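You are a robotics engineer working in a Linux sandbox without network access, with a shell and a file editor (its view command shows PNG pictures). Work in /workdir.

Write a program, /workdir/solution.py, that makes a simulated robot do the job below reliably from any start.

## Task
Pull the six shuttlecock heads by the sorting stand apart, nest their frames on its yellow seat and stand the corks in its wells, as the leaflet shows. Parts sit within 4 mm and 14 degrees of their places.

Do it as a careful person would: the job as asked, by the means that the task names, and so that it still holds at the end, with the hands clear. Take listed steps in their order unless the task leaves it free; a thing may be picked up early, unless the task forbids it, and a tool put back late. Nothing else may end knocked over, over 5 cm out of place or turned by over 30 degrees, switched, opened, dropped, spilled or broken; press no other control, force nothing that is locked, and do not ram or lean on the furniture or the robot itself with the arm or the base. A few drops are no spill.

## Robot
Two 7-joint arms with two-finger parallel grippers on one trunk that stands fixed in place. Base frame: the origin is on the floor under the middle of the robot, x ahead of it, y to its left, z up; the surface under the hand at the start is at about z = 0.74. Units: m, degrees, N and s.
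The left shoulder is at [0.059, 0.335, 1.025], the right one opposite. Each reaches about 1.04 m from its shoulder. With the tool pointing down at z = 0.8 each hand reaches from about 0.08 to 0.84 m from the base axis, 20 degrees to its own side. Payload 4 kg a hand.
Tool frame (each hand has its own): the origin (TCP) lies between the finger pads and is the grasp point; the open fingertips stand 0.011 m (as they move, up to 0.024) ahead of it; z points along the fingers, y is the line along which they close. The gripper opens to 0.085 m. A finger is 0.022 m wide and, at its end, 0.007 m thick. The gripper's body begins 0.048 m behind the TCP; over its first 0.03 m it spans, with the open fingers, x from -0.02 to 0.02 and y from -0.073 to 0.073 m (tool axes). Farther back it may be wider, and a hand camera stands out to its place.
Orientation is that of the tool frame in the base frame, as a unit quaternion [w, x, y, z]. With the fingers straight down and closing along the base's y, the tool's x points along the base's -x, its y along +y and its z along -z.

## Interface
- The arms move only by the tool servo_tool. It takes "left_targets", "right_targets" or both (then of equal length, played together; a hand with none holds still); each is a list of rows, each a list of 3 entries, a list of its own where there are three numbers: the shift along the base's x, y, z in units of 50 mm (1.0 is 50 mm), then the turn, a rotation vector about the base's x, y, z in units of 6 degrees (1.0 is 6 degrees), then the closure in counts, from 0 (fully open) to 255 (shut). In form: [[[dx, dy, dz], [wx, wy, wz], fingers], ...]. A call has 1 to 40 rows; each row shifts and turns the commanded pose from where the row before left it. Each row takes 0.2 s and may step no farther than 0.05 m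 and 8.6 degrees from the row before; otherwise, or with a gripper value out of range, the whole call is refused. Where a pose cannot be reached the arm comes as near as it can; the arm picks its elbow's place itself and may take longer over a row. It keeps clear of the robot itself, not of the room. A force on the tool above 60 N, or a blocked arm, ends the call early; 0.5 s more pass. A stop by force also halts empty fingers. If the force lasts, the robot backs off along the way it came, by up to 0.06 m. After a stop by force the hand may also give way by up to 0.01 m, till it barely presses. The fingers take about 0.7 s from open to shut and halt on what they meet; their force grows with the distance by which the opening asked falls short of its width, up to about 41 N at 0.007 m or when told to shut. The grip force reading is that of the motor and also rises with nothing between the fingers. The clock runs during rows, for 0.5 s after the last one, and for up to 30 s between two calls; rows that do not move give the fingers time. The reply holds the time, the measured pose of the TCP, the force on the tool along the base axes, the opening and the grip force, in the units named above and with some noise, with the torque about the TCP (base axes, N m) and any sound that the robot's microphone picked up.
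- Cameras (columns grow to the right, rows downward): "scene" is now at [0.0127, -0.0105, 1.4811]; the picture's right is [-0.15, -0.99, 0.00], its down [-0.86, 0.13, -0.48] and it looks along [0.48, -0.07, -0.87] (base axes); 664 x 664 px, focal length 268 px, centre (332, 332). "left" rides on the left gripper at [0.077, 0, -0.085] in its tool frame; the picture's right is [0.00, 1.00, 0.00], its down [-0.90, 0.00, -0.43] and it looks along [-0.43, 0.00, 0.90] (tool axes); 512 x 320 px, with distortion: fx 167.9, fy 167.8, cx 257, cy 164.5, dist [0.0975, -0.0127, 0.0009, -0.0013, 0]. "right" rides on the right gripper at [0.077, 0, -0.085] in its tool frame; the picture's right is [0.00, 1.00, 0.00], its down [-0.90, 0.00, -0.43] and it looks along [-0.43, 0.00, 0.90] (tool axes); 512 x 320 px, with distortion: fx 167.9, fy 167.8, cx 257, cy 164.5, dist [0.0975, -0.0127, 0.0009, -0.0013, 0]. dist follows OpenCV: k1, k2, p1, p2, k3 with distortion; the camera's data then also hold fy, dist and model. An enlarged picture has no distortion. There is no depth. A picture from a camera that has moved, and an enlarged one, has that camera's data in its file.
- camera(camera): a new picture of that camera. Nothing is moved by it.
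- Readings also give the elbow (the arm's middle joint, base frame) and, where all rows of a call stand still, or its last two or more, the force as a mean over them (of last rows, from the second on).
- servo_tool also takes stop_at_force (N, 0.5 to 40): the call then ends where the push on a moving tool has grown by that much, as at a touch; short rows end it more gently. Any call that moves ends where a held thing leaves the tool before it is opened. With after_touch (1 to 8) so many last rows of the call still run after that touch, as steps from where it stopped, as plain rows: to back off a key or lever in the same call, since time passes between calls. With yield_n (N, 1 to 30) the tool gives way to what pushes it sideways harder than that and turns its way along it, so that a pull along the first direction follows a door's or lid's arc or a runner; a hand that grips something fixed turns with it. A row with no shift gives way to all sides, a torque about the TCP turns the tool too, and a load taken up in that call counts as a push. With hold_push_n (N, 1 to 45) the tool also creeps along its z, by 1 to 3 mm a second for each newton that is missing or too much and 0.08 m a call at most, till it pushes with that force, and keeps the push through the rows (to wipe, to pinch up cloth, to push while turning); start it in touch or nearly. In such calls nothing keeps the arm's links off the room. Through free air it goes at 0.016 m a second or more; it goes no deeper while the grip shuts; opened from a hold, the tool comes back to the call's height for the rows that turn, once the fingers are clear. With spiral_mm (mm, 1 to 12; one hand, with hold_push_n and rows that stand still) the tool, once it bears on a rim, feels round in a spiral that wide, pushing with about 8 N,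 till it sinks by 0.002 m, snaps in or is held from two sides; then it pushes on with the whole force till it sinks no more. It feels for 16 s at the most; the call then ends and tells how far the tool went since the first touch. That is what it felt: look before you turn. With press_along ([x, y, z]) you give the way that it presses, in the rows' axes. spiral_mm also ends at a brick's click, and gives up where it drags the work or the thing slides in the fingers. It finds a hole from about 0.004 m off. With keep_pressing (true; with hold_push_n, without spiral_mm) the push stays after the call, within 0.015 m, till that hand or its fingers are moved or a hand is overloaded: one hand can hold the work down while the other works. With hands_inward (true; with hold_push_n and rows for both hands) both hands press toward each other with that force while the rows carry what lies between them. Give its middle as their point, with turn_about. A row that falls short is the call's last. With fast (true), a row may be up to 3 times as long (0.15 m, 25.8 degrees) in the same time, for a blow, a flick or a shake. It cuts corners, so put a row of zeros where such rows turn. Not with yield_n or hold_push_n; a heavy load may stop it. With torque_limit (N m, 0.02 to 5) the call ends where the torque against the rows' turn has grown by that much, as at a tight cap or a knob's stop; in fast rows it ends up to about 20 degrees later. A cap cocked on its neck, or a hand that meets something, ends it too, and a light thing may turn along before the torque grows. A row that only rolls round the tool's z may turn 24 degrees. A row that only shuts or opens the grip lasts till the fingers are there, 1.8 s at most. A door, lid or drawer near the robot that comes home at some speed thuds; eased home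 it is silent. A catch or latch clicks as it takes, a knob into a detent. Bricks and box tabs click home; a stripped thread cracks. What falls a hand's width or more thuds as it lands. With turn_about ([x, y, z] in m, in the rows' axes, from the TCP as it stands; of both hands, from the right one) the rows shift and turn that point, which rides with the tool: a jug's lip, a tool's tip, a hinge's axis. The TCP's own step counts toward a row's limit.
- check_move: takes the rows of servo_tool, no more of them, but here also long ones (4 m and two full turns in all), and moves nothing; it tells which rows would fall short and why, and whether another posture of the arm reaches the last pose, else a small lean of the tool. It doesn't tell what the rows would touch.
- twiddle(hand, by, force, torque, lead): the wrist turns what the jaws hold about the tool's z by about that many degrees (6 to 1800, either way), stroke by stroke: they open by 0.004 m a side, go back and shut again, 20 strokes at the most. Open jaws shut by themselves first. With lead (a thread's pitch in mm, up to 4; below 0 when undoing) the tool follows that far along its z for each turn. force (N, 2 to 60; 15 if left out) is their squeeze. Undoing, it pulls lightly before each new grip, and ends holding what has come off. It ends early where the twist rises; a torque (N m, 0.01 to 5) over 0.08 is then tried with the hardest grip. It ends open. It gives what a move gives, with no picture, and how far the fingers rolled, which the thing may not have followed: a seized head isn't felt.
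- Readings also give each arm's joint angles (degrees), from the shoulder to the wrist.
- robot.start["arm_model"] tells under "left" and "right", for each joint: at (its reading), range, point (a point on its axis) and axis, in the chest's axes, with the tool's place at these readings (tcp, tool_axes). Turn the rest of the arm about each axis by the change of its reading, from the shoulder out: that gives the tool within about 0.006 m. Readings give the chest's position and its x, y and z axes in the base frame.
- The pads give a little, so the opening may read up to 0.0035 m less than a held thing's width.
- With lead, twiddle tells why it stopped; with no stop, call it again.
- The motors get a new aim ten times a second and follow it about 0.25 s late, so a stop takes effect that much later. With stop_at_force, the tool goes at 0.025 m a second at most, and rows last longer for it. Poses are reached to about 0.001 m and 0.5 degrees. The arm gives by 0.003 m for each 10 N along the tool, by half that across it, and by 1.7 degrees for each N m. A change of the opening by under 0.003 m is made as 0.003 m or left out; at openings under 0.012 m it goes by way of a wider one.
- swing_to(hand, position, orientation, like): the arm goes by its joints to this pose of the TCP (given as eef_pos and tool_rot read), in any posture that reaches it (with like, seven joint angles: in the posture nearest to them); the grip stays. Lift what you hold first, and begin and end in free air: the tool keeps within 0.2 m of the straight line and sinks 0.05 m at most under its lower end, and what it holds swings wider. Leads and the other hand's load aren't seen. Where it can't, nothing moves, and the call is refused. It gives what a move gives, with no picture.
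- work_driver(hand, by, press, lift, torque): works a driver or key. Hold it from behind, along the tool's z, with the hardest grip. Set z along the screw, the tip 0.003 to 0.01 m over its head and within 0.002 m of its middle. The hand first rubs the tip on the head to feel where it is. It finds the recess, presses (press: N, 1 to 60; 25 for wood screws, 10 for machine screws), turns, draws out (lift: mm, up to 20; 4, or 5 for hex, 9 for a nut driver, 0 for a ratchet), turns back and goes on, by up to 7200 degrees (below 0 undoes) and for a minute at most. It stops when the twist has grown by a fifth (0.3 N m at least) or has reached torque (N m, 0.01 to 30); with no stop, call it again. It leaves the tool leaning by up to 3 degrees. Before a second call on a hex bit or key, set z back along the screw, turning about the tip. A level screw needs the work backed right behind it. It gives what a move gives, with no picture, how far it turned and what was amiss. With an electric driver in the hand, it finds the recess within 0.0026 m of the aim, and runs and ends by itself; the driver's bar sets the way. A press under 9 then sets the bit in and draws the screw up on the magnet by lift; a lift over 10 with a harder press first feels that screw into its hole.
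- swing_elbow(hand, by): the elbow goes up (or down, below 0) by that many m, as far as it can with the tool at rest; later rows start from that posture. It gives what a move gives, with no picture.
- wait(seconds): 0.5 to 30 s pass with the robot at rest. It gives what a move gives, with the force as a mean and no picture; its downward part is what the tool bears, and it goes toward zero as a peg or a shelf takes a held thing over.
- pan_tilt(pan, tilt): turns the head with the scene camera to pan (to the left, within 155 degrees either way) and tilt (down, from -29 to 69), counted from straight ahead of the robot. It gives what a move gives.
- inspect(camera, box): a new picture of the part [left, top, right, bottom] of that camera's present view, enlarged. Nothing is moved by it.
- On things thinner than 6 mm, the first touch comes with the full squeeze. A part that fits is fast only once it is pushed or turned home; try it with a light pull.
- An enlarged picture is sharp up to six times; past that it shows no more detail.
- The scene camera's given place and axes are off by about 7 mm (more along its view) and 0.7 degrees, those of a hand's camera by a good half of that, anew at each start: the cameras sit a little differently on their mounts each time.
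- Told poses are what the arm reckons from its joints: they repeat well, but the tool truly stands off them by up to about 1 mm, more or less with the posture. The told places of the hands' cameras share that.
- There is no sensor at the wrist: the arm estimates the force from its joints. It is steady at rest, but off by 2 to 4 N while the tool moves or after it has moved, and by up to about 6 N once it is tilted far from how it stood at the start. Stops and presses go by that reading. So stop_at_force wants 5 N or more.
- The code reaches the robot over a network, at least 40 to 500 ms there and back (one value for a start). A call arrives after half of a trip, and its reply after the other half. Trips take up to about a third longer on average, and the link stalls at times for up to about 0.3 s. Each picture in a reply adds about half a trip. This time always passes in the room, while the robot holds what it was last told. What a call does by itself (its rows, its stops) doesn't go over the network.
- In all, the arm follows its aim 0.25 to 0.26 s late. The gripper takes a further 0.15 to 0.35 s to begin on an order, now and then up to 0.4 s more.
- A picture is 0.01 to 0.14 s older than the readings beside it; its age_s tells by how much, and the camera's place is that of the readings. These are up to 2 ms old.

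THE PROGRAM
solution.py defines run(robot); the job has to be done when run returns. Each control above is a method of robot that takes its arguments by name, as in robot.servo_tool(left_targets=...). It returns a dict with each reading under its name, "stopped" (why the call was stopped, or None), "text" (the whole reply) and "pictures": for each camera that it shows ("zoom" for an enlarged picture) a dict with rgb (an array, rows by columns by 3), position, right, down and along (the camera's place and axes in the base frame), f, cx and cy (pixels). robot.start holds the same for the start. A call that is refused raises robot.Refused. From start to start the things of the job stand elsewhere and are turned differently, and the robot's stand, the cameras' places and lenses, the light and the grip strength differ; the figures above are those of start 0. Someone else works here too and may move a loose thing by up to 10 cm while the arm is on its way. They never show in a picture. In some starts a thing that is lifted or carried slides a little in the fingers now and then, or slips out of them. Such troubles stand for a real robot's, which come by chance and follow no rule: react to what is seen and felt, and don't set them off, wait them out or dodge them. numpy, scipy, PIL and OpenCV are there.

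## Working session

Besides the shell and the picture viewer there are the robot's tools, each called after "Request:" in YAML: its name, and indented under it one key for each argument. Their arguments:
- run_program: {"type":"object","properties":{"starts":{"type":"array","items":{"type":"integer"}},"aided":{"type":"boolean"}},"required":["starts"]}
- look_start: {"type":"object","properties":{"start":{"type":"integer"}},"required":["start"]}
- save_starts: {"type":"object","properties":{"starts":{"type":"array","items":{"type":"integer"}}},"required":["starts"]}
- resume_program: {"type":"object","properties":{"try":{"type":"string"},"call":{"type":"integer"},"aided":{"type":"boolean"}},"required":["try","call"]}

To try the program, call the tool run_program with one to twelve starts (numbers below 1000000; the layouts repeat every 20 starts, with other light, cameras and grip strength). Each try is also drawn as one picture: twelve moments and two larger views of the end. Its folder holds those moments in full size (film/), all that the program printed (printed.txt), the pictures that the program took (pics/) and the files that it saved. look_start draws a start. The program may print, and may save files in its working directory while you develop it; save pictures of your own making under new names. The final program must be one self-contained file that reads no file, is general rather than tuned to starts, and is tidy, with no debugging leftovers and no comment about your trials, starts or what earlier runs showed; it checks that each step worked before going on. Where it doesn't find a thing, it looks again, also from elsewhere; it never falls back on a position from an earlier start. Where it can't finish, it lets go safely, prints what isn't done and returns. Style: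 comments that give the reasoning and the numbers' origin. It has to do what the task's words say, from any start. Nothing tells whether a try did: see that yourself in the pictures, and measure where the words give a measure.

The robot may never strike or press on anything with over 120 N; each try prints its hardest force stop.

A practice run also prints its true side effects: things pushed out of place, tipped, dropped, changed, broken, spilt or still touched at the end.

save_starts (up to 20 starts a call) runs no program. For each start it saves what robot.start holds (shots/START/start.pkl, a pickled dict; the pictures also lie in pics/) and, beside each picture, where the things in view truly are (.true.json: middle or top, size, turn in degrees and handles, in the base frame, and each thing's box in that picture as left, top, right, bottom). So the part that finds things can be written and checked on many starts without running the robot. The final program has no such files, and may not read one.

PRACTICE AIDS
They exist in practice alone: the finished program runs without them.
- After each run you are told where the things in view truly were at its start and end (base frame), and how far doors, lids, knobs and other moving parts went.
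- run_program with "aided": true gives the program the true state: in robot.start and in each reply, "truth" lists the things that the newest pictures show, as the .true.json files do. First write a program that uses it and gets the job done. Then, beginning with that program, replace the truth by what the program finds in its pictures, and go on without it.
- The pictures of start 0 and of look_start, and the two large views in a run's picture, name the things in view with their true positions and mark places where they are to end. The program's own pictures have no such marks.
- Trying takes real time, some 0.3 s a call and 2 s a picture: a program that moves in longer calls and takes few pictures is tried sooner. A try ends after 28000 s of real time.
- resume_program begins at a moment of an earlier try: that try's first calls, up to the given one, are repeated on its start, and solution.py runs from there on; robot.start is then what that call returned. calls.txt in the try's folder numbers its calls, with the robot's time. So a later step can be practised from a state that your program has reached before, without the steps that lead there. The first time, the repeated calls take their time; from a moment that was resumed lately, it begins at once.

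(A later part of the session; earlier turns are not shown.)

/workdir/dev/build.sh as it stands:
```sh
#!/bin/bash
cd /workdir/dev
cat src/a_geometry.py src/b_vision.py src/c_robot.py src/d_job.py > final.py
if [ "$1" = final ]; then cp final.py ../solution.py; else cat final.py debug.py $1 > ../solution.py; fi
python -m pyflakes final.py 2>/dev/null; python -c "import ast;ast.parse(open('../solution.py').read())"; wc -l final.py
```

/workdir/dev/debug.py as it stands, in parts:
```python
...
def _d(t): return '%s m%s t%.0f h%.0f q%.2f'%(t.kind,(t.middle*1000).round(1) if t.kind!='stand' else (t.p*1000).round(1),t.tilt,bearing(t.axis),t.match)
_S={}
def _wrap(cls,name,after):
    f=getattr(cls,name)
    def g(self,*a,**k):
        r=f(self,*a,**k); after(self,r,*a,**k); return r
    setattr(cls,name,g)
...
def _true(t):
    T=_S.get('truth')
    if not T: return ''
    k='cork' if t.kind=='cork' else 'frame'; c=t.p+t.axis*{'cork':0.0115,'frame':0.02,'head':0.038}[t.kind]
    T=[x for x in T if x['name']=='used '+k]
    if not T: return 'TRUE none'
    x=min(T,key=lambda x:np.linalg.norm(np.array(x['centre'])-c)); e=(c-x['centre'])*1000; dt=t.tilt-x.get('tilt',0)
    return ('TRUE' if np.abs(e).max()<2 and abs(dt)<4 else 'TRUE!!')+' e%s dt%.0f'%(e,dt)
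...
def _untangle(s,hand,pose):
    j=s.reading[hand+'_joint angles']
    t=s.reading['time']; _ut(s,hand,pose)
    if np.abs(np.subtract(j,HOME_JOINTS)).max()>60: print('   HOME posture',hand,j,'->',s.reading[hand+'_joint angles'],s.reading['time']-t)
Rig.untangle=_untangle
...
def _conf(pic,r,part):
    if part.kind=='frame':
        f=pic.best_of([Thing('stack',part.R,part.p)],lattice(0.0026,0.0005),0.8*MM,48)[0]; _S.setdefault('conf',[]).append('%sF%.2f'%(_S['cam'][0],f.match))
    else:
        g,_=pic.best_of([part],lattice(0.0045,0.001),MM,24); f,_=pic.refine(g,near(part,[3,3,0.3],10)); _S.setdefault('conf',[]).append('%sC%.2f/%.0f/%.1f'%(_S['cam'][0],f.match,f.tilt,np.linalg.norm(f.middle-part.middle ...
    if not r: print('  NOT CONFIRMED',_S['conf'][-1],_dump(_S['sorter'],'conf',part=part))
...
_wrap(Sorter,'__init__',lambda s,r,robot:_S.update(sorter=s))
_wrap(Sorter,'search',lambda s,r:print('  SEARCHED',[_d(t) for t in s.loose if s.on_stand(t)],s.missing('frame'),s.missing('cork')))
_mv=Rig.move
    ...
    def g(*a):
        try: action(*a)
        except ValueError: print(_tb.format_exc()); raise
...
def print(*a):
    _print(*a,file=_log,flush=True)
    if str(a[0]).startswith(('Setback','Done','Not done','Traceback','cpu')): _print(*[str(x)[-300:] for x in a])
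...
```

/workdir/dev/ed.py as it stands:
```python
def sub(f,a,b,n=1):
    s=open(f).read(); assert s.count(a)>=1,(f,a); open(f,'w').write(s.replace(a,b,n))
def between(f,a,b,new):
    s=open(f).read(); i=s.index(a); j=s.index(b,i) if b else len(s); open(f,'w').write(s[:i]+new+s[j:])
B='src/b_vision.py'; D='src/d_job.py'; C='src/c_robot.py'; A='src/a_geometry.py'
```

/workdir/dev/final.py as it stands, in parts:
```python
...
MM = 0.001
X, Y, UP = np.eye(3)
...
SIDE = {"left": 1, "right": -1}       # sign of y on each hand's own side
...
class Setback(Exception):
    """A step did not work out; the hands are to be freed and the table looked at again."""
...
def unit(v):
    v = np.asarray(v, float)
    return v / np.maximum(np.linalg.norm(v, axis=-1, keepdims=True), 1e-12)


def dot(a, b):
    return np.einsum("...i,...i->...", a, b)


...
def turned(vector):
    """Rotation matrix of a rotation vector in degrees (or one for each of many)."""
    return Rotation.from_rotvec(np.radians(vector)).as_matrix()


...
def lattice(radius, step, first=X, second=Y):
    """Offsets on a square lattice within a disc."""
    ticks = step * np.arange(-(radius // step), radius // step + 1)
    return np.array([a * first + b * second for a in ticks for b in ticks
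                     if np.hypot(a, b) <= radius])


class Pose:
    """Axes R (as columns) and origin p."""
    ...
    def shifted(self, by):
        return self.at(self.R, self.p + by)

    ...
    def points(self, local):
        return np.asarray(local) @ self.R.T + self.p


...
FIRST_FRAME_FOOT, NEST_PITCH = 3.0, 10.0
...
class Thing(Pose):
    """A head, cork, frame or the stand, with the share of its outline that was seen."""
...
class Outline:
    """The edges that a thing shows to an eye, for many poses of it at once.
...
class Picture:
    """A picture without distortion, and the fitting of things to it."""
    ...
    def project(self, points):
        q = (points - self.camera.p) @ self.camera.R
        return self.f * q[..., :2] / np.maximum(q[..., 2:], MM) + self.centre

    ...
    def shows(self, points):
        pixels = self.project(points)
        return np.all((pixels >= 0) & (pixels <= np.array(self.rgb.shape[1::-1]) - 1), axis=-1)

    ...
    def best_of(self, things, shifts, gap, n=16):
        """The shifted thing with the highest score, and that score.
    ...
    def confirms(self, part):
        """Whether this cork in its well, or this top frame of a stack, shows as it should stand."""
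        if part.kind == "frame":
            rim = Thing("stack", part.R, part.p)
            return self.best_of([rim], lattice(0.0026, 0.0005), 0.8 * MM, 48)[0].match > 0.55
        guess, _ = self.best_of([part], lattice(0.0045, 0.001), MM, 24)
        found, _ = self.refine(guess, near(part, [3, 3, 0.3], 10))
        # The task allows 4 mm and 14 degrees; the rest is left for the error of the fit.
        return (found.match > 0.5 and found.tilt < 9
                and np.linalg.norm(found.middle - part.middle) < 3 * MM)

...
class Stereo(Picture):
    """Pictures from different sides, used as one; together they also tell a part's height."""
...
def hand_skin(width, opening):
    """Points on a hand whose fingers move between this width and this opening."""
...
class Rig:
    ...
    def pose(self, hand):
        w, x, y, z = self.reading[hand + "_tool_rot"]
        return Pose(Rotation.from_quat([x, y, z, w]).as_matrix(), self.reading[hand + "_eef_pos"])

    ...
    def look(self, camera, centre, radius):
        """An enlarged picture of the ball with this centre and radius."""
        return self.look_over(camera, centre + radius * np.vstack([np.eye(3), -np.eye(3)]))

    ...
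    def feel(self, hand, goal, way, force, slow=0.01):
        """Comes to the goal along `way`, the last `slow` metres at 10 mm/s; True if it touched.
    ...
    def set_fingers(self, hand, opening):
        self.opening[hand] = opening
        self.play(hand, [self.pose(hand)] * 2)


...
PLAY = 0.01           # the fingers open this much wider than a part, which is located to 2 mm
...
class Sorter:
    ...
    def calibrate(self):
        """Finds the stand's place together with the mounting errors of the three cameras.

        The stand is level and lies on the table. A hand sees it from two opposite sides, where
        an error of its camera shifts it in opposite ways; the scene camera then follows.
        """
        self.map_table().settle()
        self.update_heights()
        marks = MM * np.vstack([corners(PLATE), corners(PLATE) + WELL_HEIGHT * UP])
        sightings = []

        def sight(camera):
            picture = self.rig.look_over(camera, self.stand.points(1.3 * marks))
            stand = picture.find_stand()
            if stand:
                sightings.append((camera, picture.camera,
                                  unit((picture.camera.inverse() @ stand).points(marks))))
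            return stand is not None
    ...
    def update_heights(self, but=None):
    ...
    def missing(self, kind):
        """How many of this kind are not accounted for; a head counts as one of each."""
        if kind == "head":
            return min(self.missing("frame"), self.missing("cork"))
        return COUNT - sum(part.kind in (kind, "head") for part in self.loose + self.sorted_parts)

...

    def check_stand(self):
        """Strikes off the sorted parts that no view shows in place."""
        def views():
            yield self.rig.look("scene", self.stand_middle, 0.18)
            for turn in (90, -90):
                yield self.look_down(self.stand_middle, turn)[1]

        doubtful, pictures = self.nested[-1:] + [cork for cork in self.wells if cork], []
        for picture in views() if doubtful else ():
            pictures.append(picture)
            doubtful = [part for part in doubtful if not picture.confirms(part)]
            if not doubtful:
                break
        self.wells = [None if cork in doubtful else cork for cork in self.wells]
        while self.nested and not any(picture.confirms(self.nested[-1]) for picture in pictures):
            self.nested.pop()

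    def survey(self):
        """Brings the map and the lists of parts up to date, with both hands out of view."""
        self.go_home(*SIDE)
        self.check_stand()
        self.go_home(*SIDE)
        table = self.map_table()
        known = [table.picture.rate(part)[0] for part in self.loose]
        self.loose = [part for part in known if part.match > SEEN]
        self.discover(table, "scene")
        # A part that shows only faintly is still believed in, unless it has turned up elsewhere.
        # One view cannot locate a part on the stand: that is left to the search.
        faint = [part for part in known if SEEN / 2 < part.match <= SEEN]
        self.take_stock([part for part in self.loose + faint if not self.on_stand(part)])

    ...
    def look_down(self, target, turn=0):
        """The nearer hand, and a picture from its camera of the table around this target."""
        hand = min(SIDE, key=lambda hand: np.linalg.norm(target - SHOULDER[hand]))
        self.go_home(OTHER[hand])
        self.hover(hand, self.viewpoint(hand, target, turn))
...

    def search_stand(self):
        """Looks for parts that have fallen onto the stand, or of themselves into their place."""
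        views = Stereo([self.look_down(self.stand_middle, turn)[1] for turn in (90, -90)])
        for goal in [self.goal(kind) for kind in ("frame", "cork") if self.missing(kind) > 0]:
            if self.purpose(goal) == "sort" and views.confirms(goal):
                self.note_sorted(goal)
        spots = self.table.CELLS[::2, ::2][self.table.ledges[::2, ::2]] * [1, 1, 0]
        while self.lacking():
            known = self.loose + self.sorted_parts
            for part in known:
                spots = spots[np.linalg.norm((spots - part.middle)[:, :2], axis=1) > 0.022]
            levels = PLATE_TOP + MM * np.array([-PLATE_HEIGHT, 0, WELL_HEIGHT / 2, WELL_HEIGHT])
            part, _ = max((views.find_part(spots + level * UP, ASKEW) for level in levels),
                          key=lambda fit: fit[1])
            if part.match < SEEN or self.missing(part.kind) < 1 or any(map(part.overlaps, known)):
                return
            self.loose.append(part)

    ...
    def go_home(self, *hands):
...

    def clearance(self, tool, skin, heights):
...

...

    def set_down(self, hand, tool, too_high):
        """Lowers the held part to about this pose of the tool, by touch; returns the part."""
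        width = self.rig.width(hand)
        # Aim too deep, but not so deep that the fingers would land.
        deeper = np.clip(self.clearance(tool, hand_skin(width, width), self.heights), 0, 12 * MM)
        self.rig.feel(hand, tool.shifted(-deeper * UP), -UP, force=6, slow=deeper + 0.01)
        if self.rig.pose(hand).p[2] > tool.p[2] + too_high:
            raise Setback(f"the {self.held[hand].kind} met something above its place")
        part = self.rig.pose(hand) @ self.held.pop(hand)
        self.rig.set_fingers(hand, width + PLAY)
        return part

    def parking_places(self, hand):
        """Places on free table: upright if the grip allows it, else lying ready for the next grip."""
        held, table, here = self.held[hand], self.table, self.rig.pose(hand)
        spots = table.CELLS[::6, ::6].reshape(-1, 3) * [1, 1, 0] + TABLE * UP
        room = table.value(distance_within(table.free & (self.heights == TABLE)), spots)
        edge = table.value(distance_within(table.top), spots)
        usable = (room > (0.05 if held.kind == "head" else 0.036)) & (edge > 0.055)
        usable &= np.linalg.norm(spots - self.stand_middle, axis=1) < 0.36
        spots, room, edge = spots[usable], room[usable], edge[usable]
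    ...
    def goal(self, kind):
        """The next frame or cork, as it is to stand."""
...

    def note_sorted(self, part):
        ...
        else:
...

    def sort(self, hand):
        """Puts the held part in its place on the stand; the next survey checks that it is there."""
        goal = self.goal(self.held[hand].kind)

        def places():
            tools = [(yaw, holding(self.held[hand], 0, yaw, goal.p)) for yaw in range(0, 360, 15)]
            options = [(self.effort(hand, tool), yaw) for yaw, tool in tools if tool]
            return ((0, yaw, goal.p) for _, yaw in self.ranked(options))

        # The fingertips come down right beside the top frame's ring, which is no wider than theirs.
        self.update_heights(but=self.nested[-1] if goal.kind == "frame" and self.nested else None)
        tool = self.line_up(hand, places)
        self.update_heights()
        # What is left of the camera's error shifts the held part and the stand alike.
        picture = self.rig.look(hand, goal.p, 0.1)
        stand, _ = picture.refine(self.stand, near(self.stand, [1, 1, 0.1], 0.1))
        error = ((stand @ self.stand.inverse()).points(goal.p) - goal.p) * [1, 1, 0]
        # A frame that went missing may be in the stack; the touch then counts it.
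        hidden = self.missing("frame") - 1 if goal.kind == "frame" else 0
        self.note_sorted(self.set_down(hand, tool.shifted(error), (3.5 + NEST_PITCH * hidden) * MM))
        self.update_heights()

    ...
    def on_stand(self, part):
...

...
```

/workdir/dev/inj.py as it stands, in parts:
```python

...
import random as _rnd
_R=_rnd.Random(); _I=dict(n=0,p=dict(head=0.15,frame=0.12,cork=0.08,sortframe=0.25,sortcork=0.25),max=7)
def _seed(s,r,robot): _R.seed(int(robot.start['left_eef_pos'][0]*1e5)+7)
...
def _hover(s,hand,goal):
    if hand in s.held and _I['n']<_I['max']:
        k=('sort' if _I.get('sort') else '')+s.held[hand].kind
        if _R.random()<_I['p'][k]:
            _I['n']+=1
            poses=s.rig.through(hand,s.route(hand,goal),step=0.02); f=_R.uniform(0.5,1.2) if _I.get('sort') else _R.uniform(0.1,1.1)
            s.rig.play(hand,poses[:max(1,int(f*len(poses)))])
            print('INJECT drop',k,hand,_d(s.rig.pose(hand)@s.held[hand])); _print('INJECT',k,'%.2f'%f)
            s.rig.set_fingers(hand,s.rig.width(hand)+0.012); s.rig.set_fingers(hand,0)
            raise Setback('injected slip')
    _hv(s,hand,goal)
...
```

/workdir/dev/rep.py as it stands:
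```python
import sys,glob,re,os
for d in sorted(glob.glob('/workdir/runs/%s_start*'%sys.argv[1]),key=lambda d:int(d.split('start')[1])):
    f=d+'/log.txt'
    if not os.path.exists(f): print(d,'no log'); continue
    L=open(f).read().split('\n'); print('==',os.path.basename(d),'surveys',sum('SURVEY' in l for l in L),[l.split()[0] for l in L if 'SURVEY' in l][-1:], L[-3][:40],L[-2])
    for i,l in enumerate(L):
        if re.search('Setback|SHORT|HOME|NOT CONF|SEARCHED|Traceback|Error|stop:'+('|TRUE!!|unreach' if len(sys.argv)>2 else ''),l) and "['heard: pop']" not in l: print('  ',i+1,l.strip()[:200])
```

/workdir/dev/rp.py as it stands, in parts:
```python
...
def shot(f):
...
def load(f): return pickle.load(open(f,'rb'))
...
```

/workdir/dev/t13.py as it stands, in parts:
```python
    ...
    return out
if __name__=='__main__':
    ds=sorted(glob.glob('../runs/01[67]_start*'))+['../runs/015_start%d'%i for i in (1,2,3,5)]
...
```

View /workdir/dev/m.png

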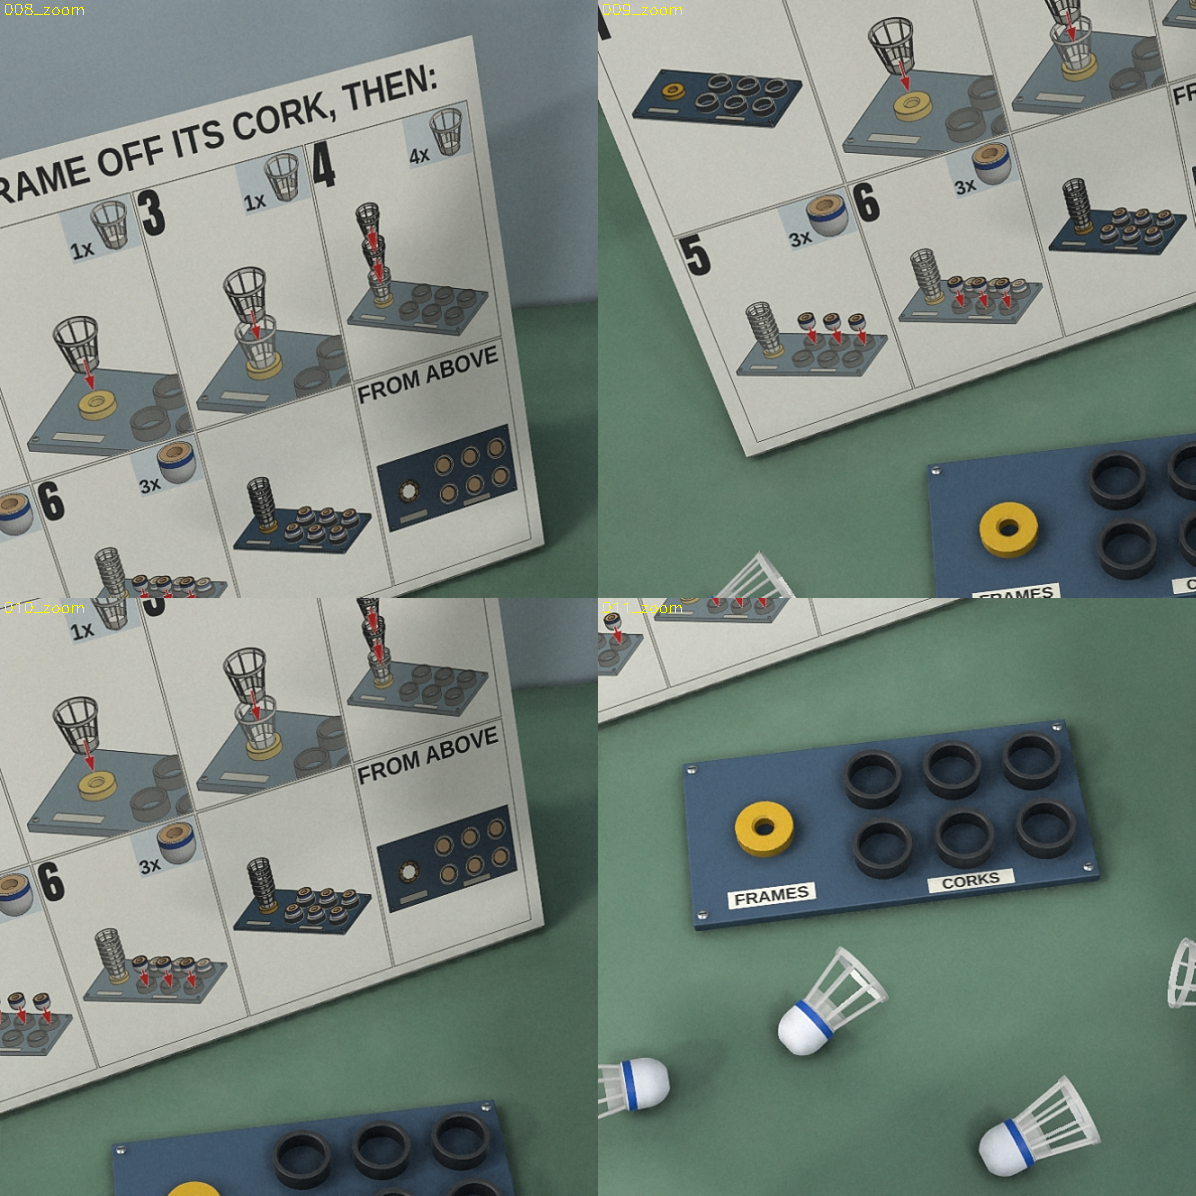

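```bash
cd /workdir/dev; cat rp.py; cat > t14.py <<'EOF'
exec(open('rp.py').read())
import re,sys
from numpy import array
for n in sys.argv[2:]:
    d=f'../runs/{sys.argv[1]}_start{n}'; l=[x for x in open(d+'/log.txt') if ' stand [' in x][0]
    m=re.match(r't\d+ stand \[(.*?)\] (\S+) (\{.*)',l)
    stand=Thing('stand',turned(float(m[2])*UP),np.array(m[1].split(),float)/1000)
    corr={k:Pose(Rotation.from_rotvec(v[1]/1000).as_matrix(),v[0]/1000) for k,v in eval(m[3]).items()}
    out=[]
    for z in sorted(glob.glob(d+'/pics/*_zoom.json'))[-60:]:
        j=json.load(open(z))
        if abs(j['position'][2]-1.48)>0.05 or j['f']<1200: continue
        p=Picture(shot(z[:-5]),corr['scene'])
        if not p.shows(stand.p+0.05*UP): continue
        zs=np.arange(-6,6,0.25)
        best=None
        for lv in range(5,-1,-1):
            t=Thing('stack',np.eye(3),stand.p+(3+10*lv)*MM*UP)
            f,_=p.best_of([t],zs[:,None]*MM*UP,0.8*MM,48)
            if f.match>0.7: best='%.1f'%((f.p[2]-stand.p[2])/MM-3); break
        out.append(best)
    print(n,out)
EOF
python t14.py 021 8308 4002 2000 3001 6005
```

```text
import sys,glob,json,pickle,time
exec(open('src/a_geometry.py').read()+open('src/b_vision.py').read()+open('src/c_robot.py').read()+open('src/d_job.py').read())
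np.set_printoptions(precision=2,suppress=True,linewidth=200)
I=Pose(np.eye(3),np.zeros(3))
def shot(f):
    d=json.load(open(f+'.json')); d={k:(np.array(v) if isinstance(v,list) else v) for k,v in d.items()}
    d['rgb']=cv2.imread(f+'.png')[...,::-1].copy(); return d
def overlay(pic,things,sc=1,im=None):
    if im is None: im=cv2.resize(pic.rgb,None,fx=sc,fy=sc,interpolation=cv2.INTER_CUBIC)
    for t in things:
        e=Outline(t.kind,t.R[None],t.p[None],pic.camera.p,48)
        for uv,cc in zip(pic.project(e.points[0]),e.colour):
            cv2.circle(im,tuple(int(x) for x in ((uv+0.5)*sc-0.5)*16),14,[(255,0,0),(255,255,0),(255,0,255),(255,0,0),(0,255,255)][cc],-1,cv2.LINE_AA,4)
    return im
def save(f,im): cv2.imwrite(f,im[...,::-1])
def load(f): return pickle.load(open(f,'rb'))
def desc(t): return '%s m%s t%.0f h%.0f q%.2f'%(t.kind,(t.middle*1000).round(1) if t.kind!='stand' else (t.p*1000).round(1),t.tilt,bearing(t.axis) if t.kind!='stand' else bearing(t.R[:,0]),t.match)
8308 ['-0.8', '10.0', '20.2', '30.2', '39.0', '48.5', '48.5', '48.3', '48.5', '48.5', '48.5', '48.5']
4002 ['-0.2', '9.8', '20.8', '30.0', '37.5', '47.8', '47.8', '48.0', '48.0', '47.8', '48.0', '47.8']
2000 ['0.0', '9.8', '20.2', '31.0', '41.5', '52.0', '52.3', '52.3', '52.3', '52.3', '52.3', '52.3']
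3001 ['0.5', '10.8', '19.8', '30.8', '39.3', '49.8', '50.0', '50.0', '50.0', '49.8', '50.0', '49.8']
6005 ['-0.2', '9.0', '19.5', '30.2', '40.5', '50.5', '50.5', '50.8', '50.5', '50.5', '50.5', '50.5']
```

```bash
cd /workdir/dev; sed -n 96,109p ../runs/021_start13313/log.txt | sed 's/c0:0...//g' | cut -c1-170; echo; sed -n 104,113p ../runs/021_start9014/log.txt | sed 's/c0:0...//g' | cut -c1-170; grep -h SURVEY ../runs/021_start9014/log.txt | grep -o " [lr]F0..." | tr '\n' ' '; grep -h -B6 -A3 "SURVEY" ../runs/021_start5003/log.txt | grep SURVEY | head -16 | cut -c1-130
```

```text
  down left frame m[620.4 172.1 770.7] t0 h36 q0.57 low 750.7 lean 3 [-11.6, -11.7]
t710 SURVEY 14       f0:0.62 f0:0.56 f0:0.49 f0:0.46 f0:0.46 nested 1 wells 0 sF0.86
  close left frame m[436.2  17.8 760.1] t2 h-148 q0.72 d [-0.3  0.   0.1] 2 
  take left lean 0 roll 0 w 0.0396 J[  19   47  -34   96   34   48 -113] P[50  0 42 85]
  exam left frame d [-0.4  0.2 -7.8] ang 0.6 q0.51  #27 J[ -3  53 -39  68  31  70 -80] P[61 -2 66 59] 
Setback: the frame met something above its place.
  exam left frame d [-0.5  0.3 -0.6] ang 1.9 q0.38  #28 J[ 28  58 -52  72  45  72 -41] P[60  0 62 12] 
  down left frame m[ 412.2 -114.   759.3] t0 h-85 q0.38 low 739.3 lean 0 [-4.2, -4.3, -11.4, -11.3]
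   HOME posture left [-63.8, 23.9, -60.1, 92.2, 21.3, 76.7, -20.5] -> [-63.8, 23.9, -60.1, 92.2, 21.3, 76.7, -20.5] 0.0
t750 SURVEY 15       f0:0.62 f0:0.57 f0:0.50 f0:0.49 f0:0.46 nested 1 wells 0 sF0.87
  close left frame m[ 485.2 -126.1  760.1] t2 h-144 q0.74 d [ 0.3  0.2 -0. ] 2 
  take left lean 0 roll 0 w 0.0389 J[ 27  66 -51  62  49  71 -29] P[63  0 61  2]
  exam left frame d [0.1 1.7 0.6] ang 2.5 q0.66  #29 J[-11  61 -63  70  53  79  27] P[ 60   0  64 -59] 
  down left frame m[619.5 171.3 780.5] t0 h-62 q0.66 low 760.5 lean 3 None

t743 SURVEY 16       f0:0.66 f0:0.63 f0:0.46 nested 3 wells 0 sF0.76
  close left frame m[ 436.  -115.9  760.1] t2 h-152 q0.72 d [ 0.4 -0.7 -0.1] 3 
  take left lean 0 roll 0 w 0.0391 J[ 70  56  41  76 -38  62 -54] P[59  0 55 80]
  exam left frame d [ 0.1 -0.1  0.7] ang 0.3 q0.52  #28 J[ 44  61  42  43 -37  86 -48] P[69 -1 82 62] 
  down left frame m[619.3 -28.8 800. ] t0 h-7 q0.52 low 780.0 lean 2 None
  NOT CONFIRMED sF0.31 #29
  NOT CONFIRMED rF0.31 #30
t781 SURVEY 17       f0:0.64 f0:0.46 nested 4 wells 0 sF0.31 rF0.59 rF0.31
  close left frame m[507.3  30.  760.2] t2 h-165 q0.72 d [-0.8 -0.   0.2] 2 
  take left lean 0 roll 0 w 0.0389 J[ 54  50  37  86 -34  55 -22] P[55  0 49 49]
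 rF0.59  rF0.31  rF0.58  rF0.08  rF0.67  rF0.07  rF0.64  rF0.08  rF0.66  rF0.07  rF0.66  rF0.09  rF0.66  rF0.06  rF0.66  rF0.08  rF0.66  rF0.07 t43 SURVEY 1 h82:0.75 h82:0.71 h82:0.74 h82:0.77 h82:0.67 h82:0.64 nested 0 wells 0 
t116 SURVEY 2 c79:0.96 h82:0.75 h82:0.74 h82:0.71 h82:0.66 h82:0.64 f0:0.45 nested 0 wells 0 
t148 SURVEY 3 c0:0.75 h82:0.75 h82:0.74 h82:0.71 h82:0.66 h82:0.65 f0:0.63 nested 0 wells 0 
t208 SURVEY 4 c79:0.94 h82:0.75 c0:0.75 h82:0.74 h82:0.71 h82:0.64 f0:0.64 f0:0.47 nested 0 wells 0 
t241 SURVEY 5 c0:0.79 c0:0.75 h82:0.75 h82:0.74 h82:0.71 h82:0.64 f0:0.63 f0:0.48 nested 0 wells 0 
t303 SURVEY 6 c0:0.80 c0:0.75 h82:0.75 h82:0.74 h82:0.71 f0:0.64 f0:0.50 f0:0.47 c79:0.47 nested 0 wells 0 
t335 SURVEY 7 c0:0.84 c0:0.80 c0:0.75 h82:0.75 h82:0.74 h82:0.71 f0:0.63 f0:0.50 f0:0.48 nested 0 wells 0 
t400 SURVEY 8 c0:0.83 c79:0.82 c0:0.79 c0:0.75 h82:0.74 h82:0.71 f0:0.64 f0:0.50 f0:0.48 f0:0.46 nested 0 wells 0 
t432 SURVEY 9 c0:0.83 c0:0.79 c0:0.77 c0:0.75 h82:0.74 h82:0.71 f0:0.64 f0:0.50 f0:0.49 f0:0.48 nested 0 wells 0 
t497 SURVEY 10 c79:0.95 c0:0.83 c0:0.80 c0:0.76 c0:0.74 h82:0.74 f0:0.66 f0:0.64 f0:0.50 f0:0.48 f0:0.47 nested 0 wells 0 
t530 SURVEY 11 c0:0.84 c0:0.83 c0:0.79 c0:0.77 c0:0.76 h82:0.75 f0:0.65 f0:0.63 f0:0.50 f0:0.49 f0:0.48 nested 0 wells 0 
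t603 SURVEY 12 c79:0.97 c0:0.83 c0:0.83 c0:0.79 c0:0.77 c0:0.75 f0:0.65 f0:0.64 f0:0.64 f0:0.50 f0:0.49 f0:0.48 nested 0 wells 0 
t638 SURVEY 13 c79:0.95 c0:0.83 c0:0.82 c0:0.80 c0:0.77 c0:0.75 f0:0.65 f0:0.64 f0:0.63 f0:0.50 f0:0.49 f0:0.48 nested 0 wells 0 
t670 SURVEY 14 c0:0.83 c0:0.83 c0:0.80 c0:0.79 c0:0.76 c0:0.75 f0:0.65 f0:0.64 f0:0.64 f0:0.50 f0:0.49 f0:0.48 nested 0 wells 0 
t697 SURVEY 15 c0:0.83 c0:0.83 c0:0.80 c0:0.79 c0:0.76 c0:0.75 f0:0.65 f0:0.65 f0:0.64 f0:0.51 f0:0.48 nested 1 wells 0 sF0.87
t720 SURVEY 16 c0:0.83 c0:0.83 c0:0.80 c0:0.80 c0:0.76 c0:0.74 f0:0.66 f0:0.64 f0:0.64 f0:0.50 nested 2 wells 0 sF0.82
```

```bash
cd /workdir/dev; cat > t15.py <<'EOF'
exec(open('rp.py').read())
import re,sys
from numpy import array
def setup(d):
    l=[x for x in open(d+'/log.txt') if ' stand [' in x][0]
    m=re.match(r't\d+ stand \[(.*?)\] (\S+) (\{.*)',l)
    stand=Thing('stand',turned(float(m[2])*UP),np.array(m[1].split(),float)/1000)
    return stand,{k:Pose(Rotation.from_rotvec(v[1]/1000).as_matrix(),v[0]/1000) for k,v in eval(m[3]).items()}
both=Outline.draw_stack
def outer(self):
    both(self); a,b=self.pieces[-2:]; self.pieces=self.pieces[:-2]
    # keep the edge whose normal leads away from the axis
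    out=unit(a[0]*[1,1,0])
    for p in (a,b): self.pieces.append((p[0],p[1],p[2]*(dot(p[1],out)>0),p[3],p[4]))
SH=(lattice(0.0016,0.0005)+np.arange(-3,2.1,1)[:,None,None]*MM*UP).reshape(-1,3)
def levels(p,stand):
    r=[]
    for f in (both,outer):
        Outline.draw_stack=f
        r.append(' '.join('%3d'%(100*p.best_of([Thing('stack',np.eye(3),stand.p+(3+10*lv)*MM*UP)],SH,0.8*MM,48)[0].match) for lv in range(7)))
    return ' | '.join(r)
if __name__=='__main__':
  for d in sys.argv[1:]:
    d='../runs/'+d; stand,corr=setup(d); print(d); prev=None; last=None
    for z in sorted(glob.glob(d+'/pics/*_zoom.json'))[5:]:
        j=json.load(open(z)); sc=abs(j['position'][2]-1.48)<0.05
        s=shot(z[:-5]); 
        if sc:
            if j['f']<1200: continue
            p=Picture(s,corr['scene'])
            if p.shows(stand.p+0.05*UP) and np.linalg.norm(p.project(stand.points([0,-0.072,0]))-np.array(p.rgb.shape[1::-1])/2)<40:
                l=levels(p,stand); key=np.round(np.array(l.replace('|','').split(),float)/40)
                if last is None or (key!=last).sum()>1: print(' s',z[-14:-10],l)
                last=key
            prev=None
        elif 0.97<j['position'][2]<1.0 and j['f']<420:
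            p=Picture(s,corr['left' if stand.points([0,-0.072,0])[1]>0 else 'right'])
            if not p.shows(stand.p+0.05*UP): continue
            print(' h',z[-14:-10],levels(p,stand))
            if prev is not None: print(' ST    ',levels(Stereo([prev,p]),stand)); prev=None
            else: prev=p
EOF
python t15.py 021_start9014 021_start4002; grep -l "SEARCHED" ../runs/018*/log.txt | tr '\n' ' '
```

```text
../runs/021_start9014
 h /023   0   3   1  22   5   9   9 |  16  10   2  13   6  15  16
 s /363  88   4   7  17   5   2   1 |  97  18  -4  -2  -1   1   2
 s /379  70  87   7  16   5   1   2 |  75  98   6  -3   0   1   1
 s /396  57  73  75   4   4   2   1 |  63  79  66  -1  -1   0   1
 h /409  17  11  22  20  19   9   6 |   4  17  27  48  48  25  11
 s /413  34  58  61  30   5   2   1 |  52  67  51  21   1   1   0
 h /415  30   7  15  60  47   2   6 |   8   9  22  98  93  31  10
 h /429  21  14  13  26  12  15   6 |  10   5  25  31  30  38  23
 ST      25  10  12  37  24   4   6 |   6   6  19  61  51  28  15
 s /433  11  31  48  24   7   5   1 |  18  50  41  14   6   1   1
 h /435  17   8   6  17  58  35   4 |   4   6   7  26  98  85  10
 h /448  15  24   9  15  25  19  16 |   0  17   9  28  35  43  39
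 ST      13  16   6  14  35  17  10 |   1  11   4  21  62  46  24
 s /453  10  12  28  20  12   9   7 |  17  22  35  15  13   0   1
 h /455   4   7   5   9  20  68  -2 |   0   4   8  23  37  99  37
 h /475   4   6   4  13  15  65   0 |  -1   2   6  32  37  99  38
 h /495   2   6   4   6  16  66   3 |  -2   2   5  15  35  99  50
 h /516   4   6   2  12  17  67  -1 |   0   5   6  28  36  99  39
 h /536   3   6   4   5  18  66   3 |  -1   3   4  16  38  99  49
 h /557   3   7   4   8  17  66  -1 |  -2   4   4  21  34  99  45
 h /577   3   7   3   5  17  66   6 |  -1   3   5  16  33  99  53
../runs/021_start4002
 h /023   0   0   2   1   2  13  10 |  24   9   4   2   2   2   6
 s /366  84   0   3   2   2   4  19 |  97  16   7   4   2   8  -8
 s /382  63  85   0   3   2   4  17 |  64  96  17   5   2  10 -13
 s /399  50  68  87   0   2   6  18 |  55  71  97  21   1  13 -10
 s /416  25  52  68  87   1   4  18 |  43  56  73  97  11   9 -13
 h /428  20  10  13  24  12  13   8 |  14   8  21  39  33  39  27
 s /432   9  22  40  72  90   2  18 |  21  21  60  79  97   9 -10
 h /445  13   9  10  14  26   8  13 |  -3   2   2  27  40  28  41
 s /449   9   8  25  55  71  88  18 |  14  12  44  64  73  98  -9
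../runs/018_start0/log.txt ../runs/018_start1/log.txt ../runs/018_start12/log.txt ../runs/018_start7/log.txt ../runs/018_start9/log.txt 
```

```bash
cd /workdir/dev; python - <<'EOF'
import json,glob
for z in ('409','415','429','435'):
    j=json.load(open(f'../runs/021_start9014/pics/{z}_zoom.json')); print(j['f'],j['position'],j['along'])
EOF
sed -i "s/elif 0.97<j\['position'\]\[2\]<1.0 and j\['f'\]<420:/elif 0.985<j['position'][2]<1.0 and np.linalg.norm(np.array(j['position'][:2])-stand.points([0,-0.072,0])[:2])<0.2:/" t15.py; python t15.py 018_start7 018_start9 018_start12 018_start0 018_start1 | grep -B2 "ST\|runs" | grep -v "^--\|^ s" | awk '!s[$3$4$5$6$7]++' | head -50
```

```text
391.6 [0.6883, 0.0114, 0.9701] [-0.3924, -0.2304, -0.8905]
294.8 [0.5702, -0.0382, 0.9943] [0.1664, -0.3993, -0.9016]
355.4 [0.6974, -0.008, 0.9808] [-0.443, -0.1248, -0.8878]
293.2 [0.5719, -0.0381, 0.9925] [0.1651, -0.3975, -0.9026]
../runs/018_start7
 h /515   3   6  15  24  41  73  68 |   6  10  19  28  55  98  98
 h /471  23  14   5  15  42  41  18 |   7   1   6  22  52  48  42
 h /475  21  15   6  18  38  31  14 |   6   4   3  19  61  46  44
 ST      22  14   6  17  38  34  13 |   6   2   4  20  50  43  42
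 h /671  24  14   6  17  42  40  16 |   8   4   6  22  40  47  44
 h /675  20  15   3  18  40  40  18 |   8   3   5  26  58  47  43
 ST      21  14   5  17  40  39  15 |   7   3   5  24  49  47  42
 h /861  22  15   7  20  39  42  16 |   9   6   8  29  53  48  43
 h /866  24  20   4  17  42  37  16 |   6   5   7  21  59  48  42
 h /389   1   1   1   2  13   1  13 |   1   1   1   5  25   8  22
 h /391   3   3   5   5   5   2   3 |  12  13   7   9  11   8   5
 ST       2   2   3   2   9   1   7 |   5   7   3   4  18   8  13
 h /275   1   1   1  11   7  14   8 |   1   2   1  23  18  30  20
 h /277   1   3   2   1   1   1   1 |   6   3   1   0  -1  -1  -1
 ST       0   2   1   6   4   7   4 |   3   2   0  10   8  14   9
 h /430  84  -2   3  14  12  16   5 |  97  33   4  27  32  33   9
 h /433  72   0   1   1   2   2   1 |  93  16   3   1   1   0   3
 ST      76  -3   1   7   6   8   1 |  94  22   2  13  15  17   4
 h /457  84  -1   2  13  12  15   5 |  97  38   4  26  27  33  17
 h /459  71  -1   1   2   1   2   1 |  92  14   3   1   2   1   1
 ST      75  -2   1   7   7   8   2 |  94  26   2  13  13  17   8
 h /483  84  -2   1  14  14  15   5 |  97  37   2  28  28  33  10
 h /485  70  -2   2   1   1   0   1 |  92  19   1   2   1   1   1
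 ST      76  -3   1   8   7   7   2 |  94  26   1  15  14  16   6
 h /510  84  -3   1  12  12  17   6 |  97  40   4  26  30  34   9
 h /512  70   0   1   2   1   1   0 |  92  17   3   2   0   0   0
 ST      76  -4   0   6   6   9   3 |  94  27   2  13  15  18   5
 h /536  84  -6   4  13  13  15   4 |  96  37   4  28  31  32   8
 h /539  69   0   1   2   1   1   1 |  92  15   1   2   2   2   1
 ST      75  -3   2   6   7   8   2 |  94  26   1  14  17  17   3
 h /562  85   1   3  12  11  16   5 |  97  43   4  24  29  35  12
 h /565  70   0   0   1   1   2   0 |  92  19   2   3   1   1   0
 ST      76  -3   1   7   6   9   2 |  94  30   2  13  15  18   6
 h /588  83   1   3  12  13  15   5 |  96  39   3  25  30  32  11
 h /591  71   0   0   0   1   1   0 |  92  16   2   0   1   2   0
 ST      74  -2   1   6   7   8   2 |  93  27   2  13  15  17   5
 h /614  83  -3   3  13  14  15   5 |  97  33   5  26  30  31  14
 h /616  70   0   1   1   1   2   1 |  92  13   2   2   1   2   2
 h /640  83  -3   4  15  13  16   5 |  97  34   5  29  29  32   9
 h /642  70   0   1   2   0   1   1 |  92  14   2   2   0   1   1
 ST      75  -3   2   8   5   8   2 |  94  24   3  15  14  16   4
```

```bash
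cd /workdir/dev; python - <<'EOF'
exec(open('ed.py').read())
between(D,'    def check_stand(self):','    def survey(self):','''    def check_stand(self):
        """Strikes off the sorted parts that neither the scene camera nor a hand's has in place."""
        picture = self.rig.look("scene", self.stand_middle, 0.18)
        doubtful = [part for part in self.nested[-1:] + self.wells
                    if part and not picture.confirms(part)]
        if doubtful:
            views = self.view_stand()
            self.wells = [None if cork in doubtful and not views.confirms(cork) else cork
                          for cork in self.wells]
            while self.nested and not any(p.confirms(self.nested[-1]) for p in (picture, views)):
                self.nested.pop()

''')
sub(D,'''        self.go_home(*SIDE)
        self.check_stand()
        self.go_home(*SIDE)
''','''        self.go_home(*SIDE)
        if self.sorted_parts:
            self.check_stand()
            self.go_home(*SIDE)
''')
sub(D,'''    def search_stand(self):
        """Looks for parts that have fallen onto the stand, or of themselves into their place."""
        views = Stereo([self.look_down(self.stand_middle, turn)[1] for turn in (90, -90)])
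''','''    def view_stand(self):
        return Stereo([self.look_down(self.stand_middle, turn)[1] for turn in (90, -90)])

    def search_stand(self):
        """Looks for parts that have fallen onto the stand, or of themselves into their place."""
        views = self.view_stand()
''')
sub(B,'''            rim = Thing("stack", part.R, part.p)
            return self.best_of([rim], lattice(0.0026, 0.0005), 0.8 * MM, 48)[0].match > 0.55
''','''            # A ring that is there shows over 0.6 of its edges; the one under it mimics 0.3.
            shifts = np.vstack([lattice(0.0016, 0.0005) + z * MM * UP for z in range(-3, 3)])
            rim, _ = self.best_of([Thing("stack", part.R, part.p)], shifts, 0.8 * MM, 48)
            return rim.match > 0.45
''')
between(D,'    def set_down(self','    def parking_places','''    def set_down(self, hand, tool, too_high, deeper=12 * MM):
        """Lowers the held part to about this pose of the tool, by touch; returns the part.

        It aims `deeper`, to be sure of touching, but stops where the fingers would land first.
        """
        width = self.rig.width(hand)
        deeper = min(deeper, self.clearance(tool, hand_skin(width, width), self.heights) - MM)
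        fall = max(-deeper, 0) * UP
        self.rig.feel(hand, tool.shifted(-deeper * UP), -UP, force=6, slow=max(deeper, 0) + 0.01)
        there = self.rig.pose(hand).shifted(-fall)
        if there.p[2] > tool.p[2] + too_high:
            raise Setback(f"the {self.held[hand].kind} met something above its place")
        self.rig.set_fingers(hand, width + PLAY)
        return there @ self.held.pop(hand)

''')
between(D,'''        # A frame that went missing may be''','''        self.update_heights()

    # ---- the whole job''','''        if goal.kind == "frame" and self.nested:
            # A stack gives way under a few newtons, so it is not pressed. A frame that went
            # missing may be in it: the touch then counts it.
            hidden = self.missing("frame") - 1
            part = self.set_down(hand, tool.shifted(error), (3.5 + NEST_PITCH * hidden) * MM,
                                 deeper=-0.5 * MM)
        else:
            part = self.set_down(hand, tool.shifted(error), 3.5 * MM)
        self.note_sorted(part)
''')
sub('debug.py','''f=pic.best_of([Thing('stack',part.R,part.p)],lattice(0.0026,0.0005),0.8*MM,48)[0]; _S.setdefault('conf',[]).append('%sF%.2f'%(_S['cam'][0],f.match))''',
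'''sh=np.vstack([lattice(0.0016,0.0005)+z*MM*UP for z in range(-3,3)]); f,g=(pic.best_of([Thing('stack',part.R,part.p+k*UP)],sh,0.8*MM,48)[0] for k in (0,0.01)); _S.setdefault('conf',[]).append('%sF%.2f(%.2f)'%('2' if isinstance(pic,Stereo) else 's',f.match,g.match))''')
sub('debug.py',"'%sC%.2f/%.0f/%.1f'%(_S['cam'][0],","'%sC%.2f/%.0f/%.1f'%('2' if isinstance(pic,Stereo) else 's',")
sub('debug.py',".max()>60: print",".max()>78: print")
sub('debug.py',"[_d(t) for t in s.loose if s.on_stand(t)]","[_d(t)+_true(t) for t in s.loose if s.on_stand(t)]")
sub('debug.py',"_wrap(Sorter,'search',","_wrap(Sorter,'search_stand',lambda s,r:print('  STAND',[_d(t)+' '+_true(t) for t in s.loose if s.on_stand(t)],len(s.nested),sum(c is not None for c in s.wells),_S.pop('conf',None)))\n_wrap(Sorter,'search',")
sub('debug.py',"[_d(t)+_true(t) for t in s.loose if s.on_stand(t)],s.missing","s.missing")
EOF
sed -i 's/SEARCHED|/SEARCHED|STAND|INJECT|/' rep.py
sed -i 's/p=dict(head=0.15,frame=0.12,cork=0.08,sortframe=0.25,sortcork=0.25),max=7/p=dict(head=0.05,frame=0.04,cork=0.03,sortframe=0.25,sortcork=0.25),max=5/; s/_R.uniform(0.5,1.2)/_R.uniform(0.6,1.3)/' inj.py; ./build.sh inj.py
```

```text
1651 final.py
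```

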